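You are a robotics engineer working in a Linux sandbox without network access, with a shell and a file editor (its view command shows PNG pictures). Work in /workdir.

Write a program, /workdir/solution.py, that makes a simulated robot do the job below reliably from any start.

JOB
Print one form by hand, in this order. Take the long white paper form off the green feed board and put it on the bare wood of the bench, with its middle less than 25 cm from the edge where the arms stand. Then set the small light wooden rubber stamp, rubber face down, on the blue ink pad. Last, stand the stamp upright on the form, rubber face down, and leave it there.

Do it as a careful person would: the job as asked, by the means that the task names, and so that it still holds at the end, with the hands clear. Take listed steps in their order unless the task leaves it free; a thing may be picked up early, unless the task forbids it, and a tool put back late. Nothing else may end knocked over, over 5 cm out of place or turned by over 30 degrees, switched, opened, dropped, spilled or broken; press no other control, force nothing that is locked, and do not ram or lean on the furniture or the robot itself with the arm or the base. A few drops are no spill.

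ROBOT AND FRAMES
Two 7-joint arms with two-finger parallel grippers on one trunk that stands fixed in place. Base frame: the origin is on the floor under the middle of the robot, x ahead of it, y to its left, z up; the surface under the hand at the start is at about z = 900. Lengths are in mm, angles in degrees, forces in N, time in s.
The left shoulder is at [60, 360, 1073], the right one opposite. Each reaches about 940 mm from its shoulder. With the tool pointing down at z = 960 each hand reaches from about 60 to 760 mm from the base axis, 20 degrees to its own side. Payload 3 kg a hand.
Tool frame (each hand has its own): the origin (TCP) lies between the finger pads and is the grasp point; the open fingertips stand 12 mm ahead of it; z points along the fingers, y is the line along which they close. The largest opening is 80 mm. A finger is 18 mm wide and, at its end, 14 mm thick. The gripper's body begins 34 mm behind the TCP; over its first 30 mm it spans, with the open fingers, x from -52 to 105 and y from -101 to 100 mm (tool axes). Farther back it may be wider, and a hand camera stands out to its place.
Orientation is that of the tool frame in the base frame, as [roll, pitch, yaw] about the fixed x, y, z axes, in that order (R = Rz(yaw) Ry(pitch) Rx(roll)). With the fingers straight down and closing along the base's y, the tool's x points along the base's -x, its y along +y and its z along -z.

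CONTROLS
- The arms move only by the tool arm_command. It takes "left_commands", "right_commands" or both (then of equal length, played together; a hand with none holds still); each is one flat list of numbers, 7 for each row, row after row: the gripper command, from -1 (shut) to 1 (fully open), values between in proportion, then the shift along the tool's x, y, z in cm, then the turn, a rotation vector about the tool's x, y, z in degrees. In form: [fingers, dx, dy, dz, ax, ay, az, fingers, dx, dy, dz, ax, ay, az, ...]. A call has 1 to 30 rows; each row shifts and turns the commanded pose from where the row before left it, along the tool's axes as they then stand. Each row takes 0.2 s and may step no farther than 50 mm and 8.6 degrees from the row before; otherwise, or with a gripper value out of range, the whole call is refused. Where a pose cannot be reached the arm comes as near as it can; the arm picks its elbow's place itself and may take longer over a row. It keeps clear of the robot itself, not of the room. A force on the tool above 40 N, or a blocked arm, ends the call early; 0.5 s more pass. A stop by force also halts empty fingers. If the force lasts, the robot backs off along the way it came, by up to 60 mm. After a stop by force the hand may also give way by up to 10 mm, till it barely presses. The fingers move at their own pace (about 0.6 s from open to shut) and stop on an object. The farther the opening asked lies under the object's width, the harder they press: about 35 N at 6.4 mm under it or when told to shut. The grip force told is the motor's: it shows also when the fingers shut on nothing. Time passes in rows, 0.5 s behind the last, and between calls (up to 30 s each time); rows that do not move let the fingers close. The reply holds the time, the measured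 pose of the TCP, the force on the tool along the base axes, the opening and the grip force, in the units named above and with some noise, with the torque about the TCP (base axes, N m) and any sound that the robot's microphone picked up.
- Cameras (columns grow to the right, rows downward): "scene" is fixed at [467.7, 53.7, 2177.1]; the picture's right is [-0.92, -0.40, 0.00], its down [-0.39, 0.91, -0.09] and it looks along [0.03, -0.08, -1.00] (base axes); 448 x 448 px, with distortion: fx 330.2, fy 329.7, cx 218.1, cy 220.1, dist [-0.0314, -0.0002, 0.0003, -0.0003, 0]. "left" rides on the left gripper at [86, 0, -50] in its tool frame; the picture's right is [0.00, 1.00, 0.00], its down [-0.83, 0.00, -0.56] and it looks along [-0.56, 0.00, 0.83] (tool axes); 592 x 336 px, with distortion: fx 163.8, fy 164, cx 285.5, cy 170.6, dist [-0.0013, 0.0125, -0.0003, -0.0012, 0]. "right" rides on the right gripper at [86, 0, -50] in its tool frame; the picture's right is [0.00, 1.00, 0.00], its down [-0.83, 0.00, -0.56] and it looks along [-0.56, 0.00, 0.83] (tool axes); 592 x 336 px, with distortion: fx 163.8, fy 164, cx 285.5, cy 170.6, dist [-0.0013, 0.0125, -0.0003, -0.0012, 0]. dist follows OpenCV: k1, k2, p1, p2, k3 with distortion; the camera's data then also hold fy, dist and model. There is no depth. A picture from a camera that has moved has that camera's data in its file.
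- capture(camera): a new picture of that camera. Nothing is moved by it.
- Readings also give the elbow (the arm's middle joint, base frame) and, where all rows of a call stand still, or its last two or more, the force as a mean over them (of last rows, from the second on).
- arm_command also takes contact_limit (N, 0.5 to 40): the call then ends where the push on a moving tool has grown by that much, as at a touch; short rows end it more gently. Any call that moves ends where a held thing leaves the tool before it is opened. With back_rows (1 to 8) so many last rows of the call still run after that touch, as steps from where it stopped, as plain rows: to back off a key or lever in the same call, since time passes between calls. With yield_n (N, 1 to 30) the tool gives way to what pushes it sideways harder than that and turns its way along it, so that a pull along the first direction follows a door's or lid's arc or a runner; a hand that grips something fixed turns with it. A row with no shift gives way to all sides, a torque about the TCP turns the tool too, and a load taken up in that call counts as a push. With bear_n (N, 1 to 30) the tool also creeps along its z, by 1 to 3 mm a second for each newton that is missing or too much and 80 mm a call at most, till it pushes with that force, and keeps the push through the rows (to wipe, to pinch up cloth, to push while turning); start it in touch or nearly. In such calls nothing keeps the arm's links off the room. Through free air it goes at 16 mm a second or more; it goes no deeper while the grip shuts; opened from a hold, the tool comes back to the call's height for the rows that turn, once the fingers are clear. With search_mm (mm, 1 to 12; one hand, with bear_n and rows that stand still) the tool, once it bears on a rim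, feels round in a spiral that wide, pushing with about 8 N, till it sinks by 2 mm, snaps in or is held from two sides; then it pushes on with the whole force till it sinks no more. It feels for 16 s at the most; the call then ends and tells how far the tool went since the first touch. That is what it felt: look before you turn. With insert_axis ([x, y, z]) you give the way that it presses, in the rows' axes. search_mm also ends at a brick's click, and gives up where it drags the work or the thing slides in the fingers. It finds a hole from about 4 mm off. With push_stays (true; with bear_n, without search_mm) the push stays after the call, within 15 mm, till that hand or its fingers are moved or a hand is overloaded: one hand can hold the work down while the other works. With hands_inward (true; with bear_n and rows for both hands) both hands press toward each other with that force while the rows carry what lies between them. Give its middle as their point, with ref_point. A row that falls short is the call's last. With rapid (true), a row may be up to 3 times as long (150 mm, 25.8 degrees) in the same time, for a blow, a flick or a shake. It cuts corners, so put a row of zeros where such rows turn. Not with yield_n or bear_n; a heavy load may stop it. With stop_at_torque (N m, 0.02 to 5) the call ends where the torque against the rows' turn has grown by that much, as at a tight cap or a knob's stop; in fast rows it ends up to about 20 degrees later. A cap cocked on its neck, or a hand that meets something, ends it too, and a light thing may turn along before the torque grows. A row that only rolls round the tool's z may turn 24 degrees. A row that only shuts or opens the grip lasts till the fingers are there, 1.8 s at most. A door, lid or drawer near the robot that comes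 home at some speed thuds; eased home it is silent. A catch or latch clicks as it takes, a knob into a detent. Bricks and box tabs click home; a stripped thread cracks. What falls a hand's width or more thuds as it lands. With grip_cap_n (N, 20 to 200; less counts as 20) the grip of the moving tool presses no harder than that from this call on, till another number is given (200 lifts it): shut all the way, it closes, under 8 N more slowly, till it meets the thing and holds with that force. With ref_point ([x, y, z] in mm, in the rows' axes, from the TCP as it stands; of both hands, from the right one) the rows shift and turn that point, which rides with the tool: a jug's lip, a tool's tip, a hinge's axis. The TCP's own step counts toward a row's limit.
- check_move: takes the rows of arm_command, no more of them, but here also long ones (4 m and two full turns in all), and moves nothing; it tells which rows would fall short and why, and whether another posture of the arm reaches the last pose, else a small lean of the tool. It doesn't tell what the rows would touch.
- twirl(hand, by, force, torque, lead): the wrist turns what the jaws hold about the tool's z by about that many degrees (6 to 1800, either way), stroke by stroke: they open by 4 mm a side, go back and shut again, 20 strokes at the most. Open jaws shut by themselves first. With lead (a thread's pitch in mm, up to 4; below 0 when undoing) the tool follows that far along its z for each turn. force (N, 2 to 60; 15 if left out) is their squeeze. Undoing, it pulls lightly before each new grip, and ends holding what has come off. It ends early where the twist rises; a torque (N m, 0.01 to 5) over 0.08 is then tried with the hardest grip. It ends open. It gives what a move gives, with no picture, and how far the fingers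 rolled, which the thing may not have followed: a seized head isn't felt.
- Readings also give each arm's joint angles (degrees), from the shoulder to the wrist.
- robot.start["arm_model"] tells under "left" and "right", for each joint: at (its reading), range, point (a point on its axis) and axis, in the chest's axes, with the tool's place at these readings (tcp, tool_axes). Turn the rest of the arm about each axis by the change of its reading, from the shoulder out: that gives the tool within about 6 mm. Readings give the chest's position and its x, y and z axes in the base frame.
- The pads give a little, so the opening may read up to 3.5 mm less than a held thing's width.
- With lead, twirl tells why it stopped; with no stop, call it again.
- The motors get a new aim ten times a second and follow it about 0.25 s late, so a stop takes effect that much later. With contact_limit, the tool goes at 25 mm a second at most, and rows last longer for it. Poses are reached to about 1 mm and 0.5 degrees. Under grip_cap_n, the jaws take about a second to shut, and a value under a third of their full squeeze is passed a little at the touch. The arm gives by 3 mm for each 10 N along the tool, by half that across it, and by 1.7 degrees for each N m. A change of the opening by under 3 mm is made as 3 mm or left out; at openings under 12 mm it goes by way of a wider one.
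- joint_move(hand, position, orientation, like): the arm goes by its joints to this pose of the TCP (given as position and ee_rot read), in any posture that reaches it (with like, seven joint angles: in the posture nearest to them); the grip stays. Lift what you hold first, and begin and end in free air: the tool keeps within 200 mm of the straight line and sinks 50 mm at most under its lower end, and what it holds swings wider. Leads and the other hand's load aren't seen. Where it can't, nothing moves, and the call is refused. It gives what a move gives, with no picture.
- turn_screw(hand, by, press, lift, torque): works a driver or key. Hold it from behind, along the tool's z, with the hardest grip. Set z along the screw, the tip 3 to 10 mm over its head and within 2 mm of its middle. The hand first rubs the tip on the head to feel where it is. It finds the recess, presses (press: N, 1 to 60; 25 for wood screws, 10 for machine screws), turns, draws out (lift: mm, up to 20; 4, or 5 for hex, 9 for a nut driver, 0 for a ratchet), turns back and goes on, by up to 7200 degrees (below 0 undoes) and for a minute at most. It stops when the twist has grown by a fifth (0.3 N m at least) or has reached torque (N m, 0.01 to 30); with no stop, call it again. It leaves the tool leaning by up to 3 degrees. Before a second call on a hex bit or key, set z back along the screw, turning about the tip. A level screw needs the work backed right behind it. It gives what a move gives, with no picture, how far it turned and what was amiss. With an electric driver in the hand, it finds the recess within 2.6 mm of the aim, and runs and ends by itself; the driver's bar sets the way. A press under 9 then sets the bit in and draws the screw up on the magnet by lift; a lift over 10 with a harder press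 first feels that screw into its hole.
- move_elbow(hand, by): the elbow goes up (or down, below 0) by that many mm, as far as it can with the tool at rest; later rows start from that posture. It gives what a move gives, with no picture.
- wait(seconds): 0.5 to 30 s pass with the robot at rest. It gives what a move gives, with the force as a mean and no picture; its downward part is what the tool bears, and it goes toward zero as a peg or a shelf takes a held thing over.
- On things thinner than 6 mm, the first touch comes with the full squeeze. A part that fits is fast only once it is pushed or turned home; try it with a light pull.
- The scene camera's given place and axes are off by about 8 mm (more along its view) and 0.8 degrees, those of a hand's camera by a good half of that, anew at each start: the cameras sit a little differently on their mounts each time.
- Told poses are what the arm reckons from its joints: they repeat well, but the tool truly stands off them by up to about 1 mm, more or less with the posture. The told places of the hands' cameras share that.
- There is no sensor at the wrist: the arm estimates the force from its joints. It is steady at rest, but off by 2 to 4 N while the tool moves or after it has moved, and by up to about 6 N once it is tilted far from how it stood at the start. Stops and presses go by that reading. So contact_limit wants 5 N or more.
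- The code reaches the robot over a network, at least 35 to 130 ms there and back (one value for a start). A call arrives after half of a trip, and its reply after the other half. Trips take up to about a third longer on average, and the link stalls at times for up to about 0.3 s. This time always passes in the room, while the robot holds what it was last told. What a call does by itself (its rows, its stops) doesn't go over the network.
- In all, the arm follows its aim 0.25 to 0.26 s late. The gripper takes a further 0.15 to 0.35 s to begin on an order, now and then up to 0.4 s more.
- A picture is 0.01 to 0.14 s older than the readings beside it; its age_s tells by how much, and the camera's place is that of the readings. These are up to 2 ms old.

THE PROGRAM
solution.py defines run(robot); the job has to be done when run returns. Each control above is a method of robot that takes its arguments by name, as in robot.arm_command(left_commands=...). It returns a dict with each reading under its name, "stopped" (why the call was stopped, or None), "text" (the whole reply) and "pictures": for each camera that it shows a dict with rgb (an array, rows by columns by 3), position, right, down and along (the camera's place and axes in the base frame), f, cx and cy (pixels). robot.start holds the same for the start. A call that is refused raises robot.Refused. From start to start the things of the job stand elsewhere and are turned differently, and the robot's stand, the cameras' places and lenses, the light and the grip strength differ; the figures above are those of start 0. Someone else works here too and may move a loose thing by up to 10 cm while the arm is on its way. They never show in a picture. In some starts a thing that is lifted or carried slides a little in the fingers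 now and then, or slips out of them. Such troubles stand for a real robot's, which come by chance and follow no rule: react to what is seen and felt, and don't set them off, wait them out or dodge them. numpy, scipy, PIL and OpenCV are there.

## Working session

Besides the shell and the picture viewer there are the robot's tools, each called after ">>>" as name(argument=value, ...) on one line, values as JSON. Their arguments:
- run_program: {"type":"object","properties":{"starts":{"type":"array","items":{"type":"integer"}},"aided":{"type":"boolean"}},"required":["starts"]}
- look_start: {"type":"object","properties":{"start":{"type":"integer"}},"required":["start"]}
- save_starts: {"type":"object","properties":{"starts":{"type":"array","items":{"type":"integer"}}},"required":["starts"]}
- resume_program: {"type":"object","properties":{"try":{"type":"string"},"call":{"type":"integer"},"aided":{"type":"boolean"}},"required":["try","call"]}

Start 0 reads:
time: 0.0
left_position: [546.1, 118.9, 1279.6]
left_ee_rot: [-180.0, 0.0, -180.0]
left_wrist_force: [0.0, 0.0, 0.0]
left_moment: [0.0, 0.0, 0.0]
left_grip_width: 79.9
left_grip_force: 0.1
left_joint angles: [20.6, -1.6, 5.7, 89.6, 0.1, 92.0, 26.2]
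left_elbow: [126.1, 327.1, 1391.0]
right_position: [550.2, -347.3, 1237.6]
right_ee_rot: [180.0, 0.0, -180.0]
right_wrist_force: [0.0, 0.0, 0.0]
right_moment: [0.0, 0.0, 0.0]
right_grip_width: 79.9
right_grip_force: 0.1
right_joint angles: [3.0, -12.5, -1.3, 108.0, -0.3, 84.5, 1.7]
right_elbow: [71.9, -361.0, 1399.0]
chest position: [0.1, 0.1, 1073.0]
chest axes: [[1.0, 0.0, 0.0], [0.0, 1.0, 0.0], [0.0, 0.0, 1.0]]
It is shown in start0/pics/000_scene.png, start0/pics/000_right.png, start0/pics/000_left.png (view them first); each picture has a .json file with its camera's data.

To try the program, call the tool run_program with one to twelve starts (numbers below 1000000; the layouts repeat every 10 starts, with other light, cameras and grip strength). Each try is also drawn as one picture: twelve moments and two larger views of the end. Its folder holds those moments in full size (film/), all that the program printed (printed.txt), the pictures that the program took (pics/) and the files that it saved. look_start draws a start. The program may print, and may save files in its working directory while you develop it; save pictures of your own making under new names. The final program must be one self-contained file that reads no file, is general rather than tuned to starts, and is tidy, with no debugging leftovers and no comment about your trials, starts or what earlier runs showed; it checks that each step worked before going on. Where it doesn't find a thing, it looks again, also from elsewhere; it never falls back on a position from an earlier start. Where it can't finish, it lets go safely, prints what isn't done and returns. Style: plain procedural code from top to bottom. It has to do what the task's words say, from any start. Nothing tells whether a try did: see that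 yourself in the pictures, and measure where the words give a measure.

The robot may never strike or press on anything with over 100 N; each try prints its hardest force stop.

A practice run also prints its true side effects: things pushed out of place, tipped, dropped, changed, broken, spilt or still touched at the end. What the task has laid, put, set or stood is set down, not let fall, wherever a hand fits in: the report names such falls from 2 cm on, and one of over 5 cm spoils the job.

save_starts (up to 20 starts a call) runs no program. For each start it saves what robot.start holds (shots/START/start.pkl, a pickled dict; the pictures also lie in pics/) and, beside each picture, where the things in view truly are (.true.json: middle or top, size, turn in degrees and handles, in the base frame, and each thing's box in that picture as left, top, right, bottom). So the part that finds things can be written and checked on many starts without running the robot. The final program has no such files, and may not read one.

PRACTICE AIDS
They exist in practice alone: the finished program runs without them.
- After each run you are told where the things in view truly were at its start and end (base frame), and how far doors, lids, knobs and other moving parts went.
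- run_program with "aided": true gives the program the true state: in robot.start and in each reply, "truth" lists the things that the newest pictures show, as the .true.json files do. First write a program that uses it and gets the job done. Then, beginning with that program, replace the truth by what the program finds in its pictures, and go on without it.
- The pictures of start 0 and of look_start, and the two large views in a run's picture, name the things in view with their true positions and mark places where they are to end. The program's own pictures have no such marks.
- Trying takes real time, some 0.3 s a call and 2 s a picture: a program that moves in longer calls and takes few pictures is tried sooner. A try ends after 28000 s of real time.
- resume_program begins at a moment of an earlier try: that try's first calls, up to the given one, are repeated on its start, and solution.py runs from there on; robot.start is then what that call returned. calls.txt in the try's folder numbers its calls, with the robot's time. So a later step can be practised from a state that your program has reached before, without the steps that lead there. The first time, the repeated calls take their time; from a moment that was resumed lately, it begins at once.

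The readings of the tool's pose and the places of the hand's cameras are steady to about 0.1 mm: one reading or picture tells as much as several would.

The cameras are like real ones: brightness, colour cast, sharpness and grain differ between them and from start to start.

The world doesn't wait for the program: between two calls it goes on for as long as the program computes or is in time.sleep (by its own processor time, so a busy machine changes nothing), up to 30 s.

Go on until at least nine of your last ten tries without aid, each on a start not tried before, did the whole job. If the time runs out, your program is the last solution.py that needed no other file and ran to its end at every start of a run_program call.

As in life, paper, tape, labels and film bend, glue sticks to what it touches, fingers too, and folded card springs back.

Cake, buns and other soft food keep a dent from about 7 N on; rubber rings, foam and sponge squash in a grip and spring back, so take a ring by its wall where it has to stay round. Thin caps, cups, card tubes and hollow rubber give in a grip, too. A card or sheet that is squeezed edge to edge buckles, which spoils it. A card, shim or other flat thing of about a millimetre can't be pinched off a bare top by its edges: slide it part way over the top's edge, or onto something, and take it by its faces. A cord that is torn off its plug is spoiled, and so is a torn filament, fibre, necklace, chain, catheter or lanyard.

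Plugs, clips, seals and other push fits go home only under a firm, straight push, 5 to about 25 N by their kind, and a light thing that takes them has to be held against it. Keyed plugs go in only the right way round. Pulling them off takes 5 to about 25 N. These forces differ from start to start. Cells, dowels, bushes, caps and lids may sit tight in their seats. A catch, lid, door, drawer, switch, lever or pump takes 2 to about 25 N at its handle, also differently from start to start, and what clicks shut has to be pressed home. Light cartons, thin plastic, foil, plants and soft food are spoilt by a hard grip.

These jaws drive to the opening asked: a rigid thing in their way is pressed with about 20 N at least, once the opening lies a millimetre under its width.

```bash
cd /workdir; ls -laR . | head -50; cat start0/pics/*.json
```

```text
.:
total 16
drwxr-xr-x  4 agent agent 4096 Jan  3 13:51 .
drwxr-xr-x 22 root  root  4096 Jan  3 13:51 ..
drwxr-xr-x  2 agent agent 4096 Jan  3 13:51 pics
drwxr-xr-x  3 agent agent 4096 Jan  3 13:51 start0

./pics:
total 8
drwxr-xr-x 2 agent agent 4096 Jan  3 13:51 .
drwxr-xr-x 4 agent agent 4096 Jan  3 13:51 ..

./start0:
total 12
drwxr-xr-x 3 agent agent 4096 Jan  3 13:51 .
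drwxr-xr-x 4 agent agent 4096 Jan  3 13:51 ..
drwxr-xr-x 2 agent agent 4096 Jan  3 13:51 pics

./start0/pics:
total 856
drwxr-xr-x 2 agent agent   4096 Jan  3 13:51 .
drwxr-xr-x 3 agent agent   4096 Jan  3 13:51 ..
-rw-r--r-- 1 agent agent    275 Jan  1  1970 000_left.json
-rw-r--r-- 1 agent agent 275000 Jan  1  1970 000_left.png
-rw-r--r-- 1 agent agent    276 Jan  1  1970 000_right.json
-rw-r--r-- 1 agent agent 276533 Jan  1  1970 000_right.png
-rw-r--r-- 1 agent agent    276 Jan  1  1970 000_scene.json
-rw-r--r-- 1 agent agent 295803 Jan  1  1970 000_scene.png
{"position": [459.5, 118.6, 1329.8], "right": [0.0008, 1.0, -0.0006], "down": [0.8273, -0.0003, 0.5617], "along": [0.5617, -0.0009, -0.8273], "f": 163.8, "cx": 285.5, "cy": 170.6, "fy": 164.0, "dist": [-0.0013, 0.0125, -0.0003, -0.0012, 0], "model": "radial", "age_s": 0.047}{"position": [464.0, -348.5, 1288.3], "right": [-0.0002, 1.0, -0.0011], "down": [0.8271, 0.0008, 0.5621], "along": [0.5621, -0.0008, -0.8271], "f": 163.8, "cx": 285.5, "cy": 170.6, "fy": 164.0, "dist": [-0.0013, 0.0125, -0.0003, -0.0012, 0], "model": "radial", "age_s": 0.025}{"position": [467.7, 53.7, 2177.1], "right": [-0.9183, -0.3959, 0.0], "down": [-0.3944, 0.9149, -0.0867], "along": [0.0343, -0.0796, -0.9962], "f": 330.2, "cx": 218.1, "cy": 220.1, "fy": 329.7, "dist": [-0.0314, -0.0002, 0.0003, -0.0003, 0], "model": "radial", "age_s": 0.056}
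```

View /workdir/start0/pics/000_scene.png

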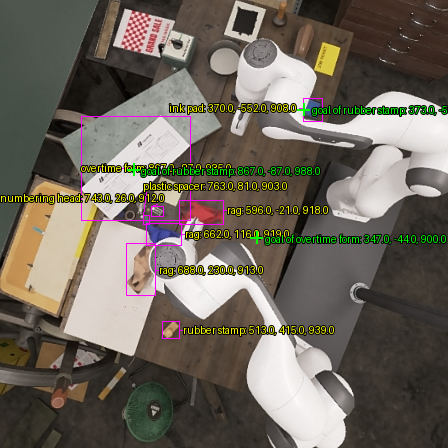

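View /workdir/start0/pics/000_left.png

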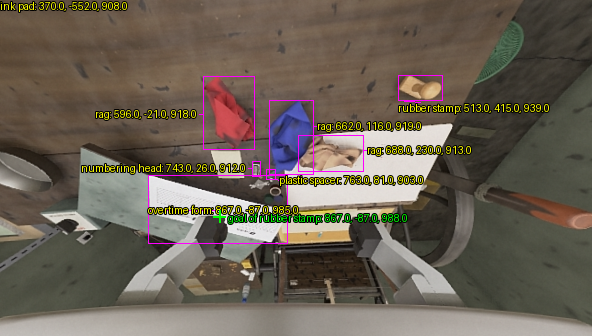

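View /workdir/start0/pics/000_right.png

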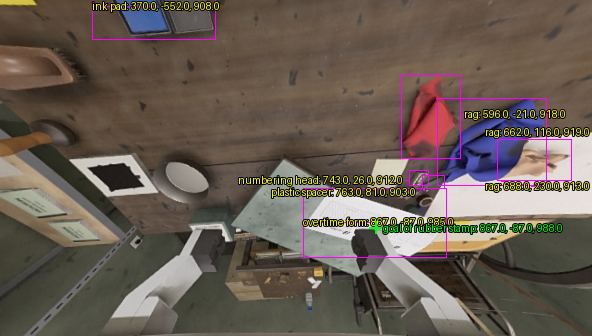

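>>> save_starts(starts=[0,1,2,3,4,5,6,7,8,9,10,11,12,13,14,15,16,17,18,19])

```text
shots/0: start.pkl, pics/000_scene.true.json, pics/000_right.true.json, pics/000_left.true.json
shots/1: start.pkl, pics/000_scene.true.json, pics/000_right.true.json, pics/000_left.true.json
shots/2: start.pkl, pics/000_scene.true.json, pics/000_right.true.json, pics/000_left.true.json
shots/3: start.pkl, pics/000_scene.true.json, pics/000_right.true.json, pics/000_left.true.json
shots/4: start.pkl, pics/000_scene.true.json, pics/000_right.true.json, pics/000_left.true.json
shots/5: start.pkl, pics/000_scene.true.json, pics/000_right.true.json, pics/000_left.true.json
shots/6: start.pkl, pics/000_scene.true.json, pics/000_right.true.json, pics/000_left.true.json
shots/7: start.pkl, pics/000_scene.true.json, pics/000_right.true.json, pics/000_left.true.json
shots/8: start.pkl, pics/000_scene.true.json, pics/000_right.true.json, pics/000_left.true.json
shots/9: start.pkl, pics/000_scene.true.json, pics/000_right.true.json, pics/000_left.true.json
shots/10: start.pkl, pics/000_scene.true.json, pics/000_right.true.json, pics/000_left.true.json
shots/11: start.pkl, pics/000_scene.true.json, pics/000_right.true.json, pics/000_left.true.json
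shots/12: start.pkl, pics/000_scene.true.json, pics/000_right.true.json, pics/000_left.true.json
shots/13: start.pkl, pics/000_scene.true.json, pics/000_right.true.json, pics/000_left.true.json
shots/14: start.pkl, pics/000_scene.true.json, pics/000_right.true.json, pics/000_left.true.json
shots/15: start.pkl, pics/000_scene.true.json, pics/000_right.true.json, pics/000_left.true.json
shots/16: start.pkl, pics/000_scene.true.json, pics/000_right.true.json, pics/000_left.true.json
shots/17: start.pkl, pics/000_scene.true.json, pics/000_right.true.json, pics/000_left.true.json
shots/18: start.pkl, pics/000_scene.true.json, pics/000_right.true.json, pics/000_left.true.json
shots/19: start.pkl, pics/000_scene.true.json, pics/000_right.true.json, pics/000_left.true.json
```

```bash
cd /workdir; ls -R shots/0; cat shots/0/pics/000_scene.true.json; echo; python -c "
import pickle
s=pickle.load(open('shots/0/start.pkl','rb'))
for k,v in s.items():
    if k=='pictures':
        for c,p in v.items(): print(c,{a:(b if a!='rgb' else b.shape) for a,b in p.items()})
    else: print(k,v)
"; nproc; free -g; python -V; pip list 2>/dev/null
```

```text
shots/0:
pics
start.pkl

shots/0/pics:
000_left.json
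000_left.png
000_left.true.json
000_right.json
000_right.png
000_right.true.json
000_scene.json
000_scene.png
000_scene.true.json
{"time_s": 0.0, "things": [{"name": "overtime form", "centre": [867.0, -87.0, 985.0], "corners": [[1018.0, 66.0, 986.0], [873.0, 126.0, 964.0], [715.0, -240.0, 986.0], [862.0, -302.0, 987.0]], "top_z": 987.0, "own_corners": [[873.0, 126.0, 964.0], [715.0, -240.0, 986.0], [862.0, -302.0, 987.0], [1018.0, 66.0, 986.0]], "lies_open": 1.0, "box": [81, 116, 190, 220]}, {"name": "front bench strip", "top": [347.0, -44.0, 900.0], "size": [1120.0, 240.0], "yaw": -85.0}, {"name": "rubber stamp", "centre": [513.0, 415.0, 939.0], "size": [62.0, 32.0, 78.0], "yaw": -110.0, "tilt": 0, "foot_top_z": [900.0, 978.0], "handles": [[513.0, 415.0, 961.0]], "box": [162, 321, 179, 338]}, {"name": "stamp pad", "top": [373.0, -588.0, 914.0], "size": [96.0, 58.0], "yaw": 5.0}, {"name": "rag", "centre": [662.0, 116.0, 919.0], "corners": [[756.0, 98.0, 914.0], [616.0, 187.0, 930.0], [542.0, 149.0, 911.0], [730.0, 73.0, 910.0]], "top_z": 975.0, "own_corners": [[674.0, 125.0, 900.0], [758.0, 84.0, 920.0], [719.0, 129.0, 958.0], [549.0, 152.0, 900.0]], "lies_open": 0.26, "box": [146, 223, 181, 245]}, {"name": "rag", "centre": [596.0, -21.0, 918.0], "corners": [[671.0, -32.0, 914.0], [635.0, 33.0, 914.0], [493.0, -39.0, 903.0], [518.0, -74.0, 911.0]], "top_z": 948.0, "own_corners": [[600.0, -19.0, 900.0], [635.0, 33.0, 914.0], [601.0, 26.0, 918.0], [493.0, -39.0, 903.0]], "lies_open": 0.2, "box": [179, 200, 223, 224]}, {"name": "rag", "centre": [688.0, 230.0, 913.0], "corners": [[740.0, 324.0, 908.0], [677.0, 347.0, 905.0], [644.0, 164.0, 910.0], [694.0, 134.0, 909.0]], "top_z": 948.0, "own_corners": [[690.0, 247.0, 901.0], [689.0, 148.0, 900.0], [675.0, 258.0, 922.0], [706.0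, 341.0, 900.0]], "lies_open": 0.26, "box": [126, 243, 155, 295]}, {"name": "numbering head", "centre": [743.0, 26.0, 912.0], "size": [22.0, 42.0, 23.0], "yaw": -97.0, "tilt": 0, "foot_top_z": [900.0, 923.0], "box": [151, 206, 163, 216]}, {"name": "plastic spacer", "centre": [763.0, 81.0, 903.0], "size": [52.0, 15.0, 6.0], "yaw": -51.0, "tilt": 0, "foot_top_z": [900.0, 906.0], "box": [143, 215, 149, 224]}, {"name": "ink pad", "centre": [370.0, -552.0, 908.0], "size": [110.0, 144.0, 16.0], "yaw": 5.0, "tilt": 0, "foot_top_z": [900.0, 916.0], "box": [303, 98, 322, 121]}]}
stopped None
text time: 0.0
left_position: [546.1, 118.9, 1279.6]
left_ee_rot: [-180.0, 0.0, -180.0]
left_wrist_force: [0.0, 0.0, 0.0]
left_moment: [0.0, 0.0, 0.0]
left_grip_width: 79.9
left_grip_force: 0.1
left_joint angles: [20.6, -1.6, 5.7, 89.6, 0.1, 92.0, 26.2]
left_elbow: [126.1, 327.1, 1391.0]
right_position: [550.2, -347.3, 1237.6]
right_ee_rot: [180.0, 0.0, -180.0]
right_wrist_force: [0.0, 0.0, 0.0]
right_moment: [0.0, 0.0, 0.0]
right_grip_width: 79.9
right_grip_force: 0.1
right_joint angles: [3.0, -12.5, -1.3, 108.0, -0.3, 84.5, 1.7]
right_elbow: [71.9, -361.0, 1399.0]
chest position: [0.1, 0.1, 1073.0]
chest axes: [[1.0, 0.0, 0.0], [0.0, 1.0, 0.0], [0.0, 0.0, 1.0]]
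time 0.0
left_position [546.1, 118.9, 1279.6]
left_ee_rot [-180.0, 0.0, -180.0]
left_wrist_force [0.0, 0.0, 0.0]
left_moment [0.0, 0.0, 0.0]
left_grip_width 79.9
left_grip_force 0.1
left_joint angles [20.6, -1.6, 5.7, 89.6, 0.1, 92.0, 26.2]
left_elbow [126.1, 327.1, 1391.0]
right_position [550.2, -347.3, 1237.6]
right_ee_rot [180.0, 0.0, -180.0]
right_wrist_force [0.0, 0.0, 0.0]
right_moment [0.0, 0.0, 0.0]
right_grip_width 79.9
right_grip_force 0.1
right_joint angles [3.0, -12.5, -1.3, 108.0, -0.3, 84.5, 1.7]
right_elbow [71.9, -361.0, 1399.0]
chest position [0.1, 0.1, 1073.0]
chest axes [[1.0, 0.0, 0.0], [0.0, 1.0, 0.0], [0.0, 0.0, 1.0]]
scene {'position': array([ 467.7,   53.7, 2177.1]), 'right': array([-0.9183, -0.3959,  0.    ]), 'down': array([-0.3944,  0.9149, -0.0867]), 'along': array([ 0.0343, -0.0796, -0.9962]), 'f': 330.2, 'cx': 218.1, 'cy': 220.1, 'fy': 329.7, 'dist': array([-0.0314, -0.0002,  0.0003, -0.0003,  0.    ]), 'model': 'radial', 'age_s': 0.056, 'rgb': (448, 448, 3)}
right {'position': array([ 464. , -348.5, 1288.3]), 'right': array([-2.0e-04,  1.0e+00, -1.1e-03]), 'down': array([8.271e-01, 8.000e-04, 5.621e-01]), 'along': array([ 5.621e-01, -8.000e-04, -8.271e-01]), 'f': 163.8, 'cx': 285.5, 'cy': 170.6, 'fy': 164.0, 'dist': array([-0.0013,  0.0125, -0.0003, -0.0012,  0.    ]), 'model': 'radial', 'age_s': 0.025, 'rgb': (336, 592, 3)}
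left {'position': array([ 459.5,  118.6, 1329.8]), 'right': array([ 8.e-04,  1.e+00, -6.e-04]), 'down': array([ 8.273e-01, -3.000e-04,  5.617e-01]), 'along': array([ 0.5617, -0.0009, -0.8273]), 'f': 163.8, 'cx': 285.5, 'cy': 170.6, 'fy': 164.0, 'dist': array([-0.0013,  0.0125, -0.0003, -0.0012,  0.    ]), 'model': 'radial', 'age_s': 0.047, 'rgb': (336, 592, 3)}
arm_model {'left': {'at': [20.6, -1.6, 5.68, 89.63, 0.14, 91.98, 26.24], 'range': [[-164.0, 164.0], [-99.0, 99.0], [-164.0, 164.0], [6.0, 174.0], [-164.0, 164.0], [-33.0, 179.0], [-209.0, 119.0]], 'point': [[60.0, 360.0, 0.0], [60.0, 360.0, 0.0], [51.7, 363.1, 315.9], [125.7, 326.6, 318.2], [467.1, 157.7, 413.8], [467.1, 157.7, 413.8], [546.0, 118.7, 306.8]], 'axis': [[0.0, 0.0, -1.0], [0.3519, 0.936, 0.0], [0.0261, -0.0098, -0.9996], [0.4428, 0.8966, 0.0028], [-0.8961, 0.4426, -0.0343], [0.4429, 0.8966, 0.0003], [0.0001, -0.0004, 1.0]], 'slides': [False, False, False, False, False, False, False], 'tcp': [546.0, 118.8, 206.8], 'tool_axes': [[-1.0, 0.0008, 0.0001], [0.0008, 1.0, 0.0004], [-0.0001, 0.0004, -1.0]]}, 'right': {'at': [2.98, -12.47, -1.33, 107.96, -0.29, 84.5, 1.71], 'range': [[-164.0, 164.0], [-99.0, 99.0], [-164.0, 164.0], [6.0, 174.0], [-164.0, 164.0], [-33.0, 179.0], [-209.0, 119.0]], 'point': [[60.0, -360.0, 0.0], [60.0, -360.0, 0.0], [-8.1, -363.5, 308.5], [72.4, -361.3, 326.4], [462.4, -350.1, 371.7], [462.4, -350.1, 371.7], [550.3, -347.4, 264.7]], 'axis': [[0.0, 0.0, 1.0], [-0.0519, 0.9987, 0.0], [-0.2156, -0.0112, 0.9764], [-0.0293, 0.9996, 0.005], [0.995, 0.0297, -0.0959], [-0.0298, 0.9996, -0.0001], [0.0, -0.0001, -1.0]], 'slides': [False, False, False, False, False, False, False], 'tcp': [550.4, -347.4, 164.7], 'tool_axes': [[-1.0, -0.0001, 0.0], [-0.0001, 1.0, -0.0001], [0.0, -0.0001, -1.0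]]}}
2
               total        used        free      shared  buff/cache   available
Mem:               3           0           3           0           0           3
Swap:              0           0           0
Python 3.13.15
```

```bash
cd /workdir; mkdir -p dev; cat > dev/mont.py <<'E'
import pickle,numpy as np,cv2,sys
for a,name in ((0,'a'),(4,'b'),(8,'c')):
    ims=[]
    for s in range(a,a+4):
        st=pickle.load(open(f'shots/{s}/start.pkl','rb'))
        im=cv2.resize(st['pictures']['scene']['rgb'][:,:,::-1],None,fx=1.75,fy=1.75,interpolation=cv2.INTER_CUBIC)
        cv2.putText(im,str(s),(5,30),0,1,(0,255,255),2)
        ims.append(im)
    cv2.imwrite(f'dev/m_{name}.png',np.vstack([np.hstack(ims[:2]),np.hstack(ims[2:])]))
E
python dev/mont.py
```

```text
(no output)
```

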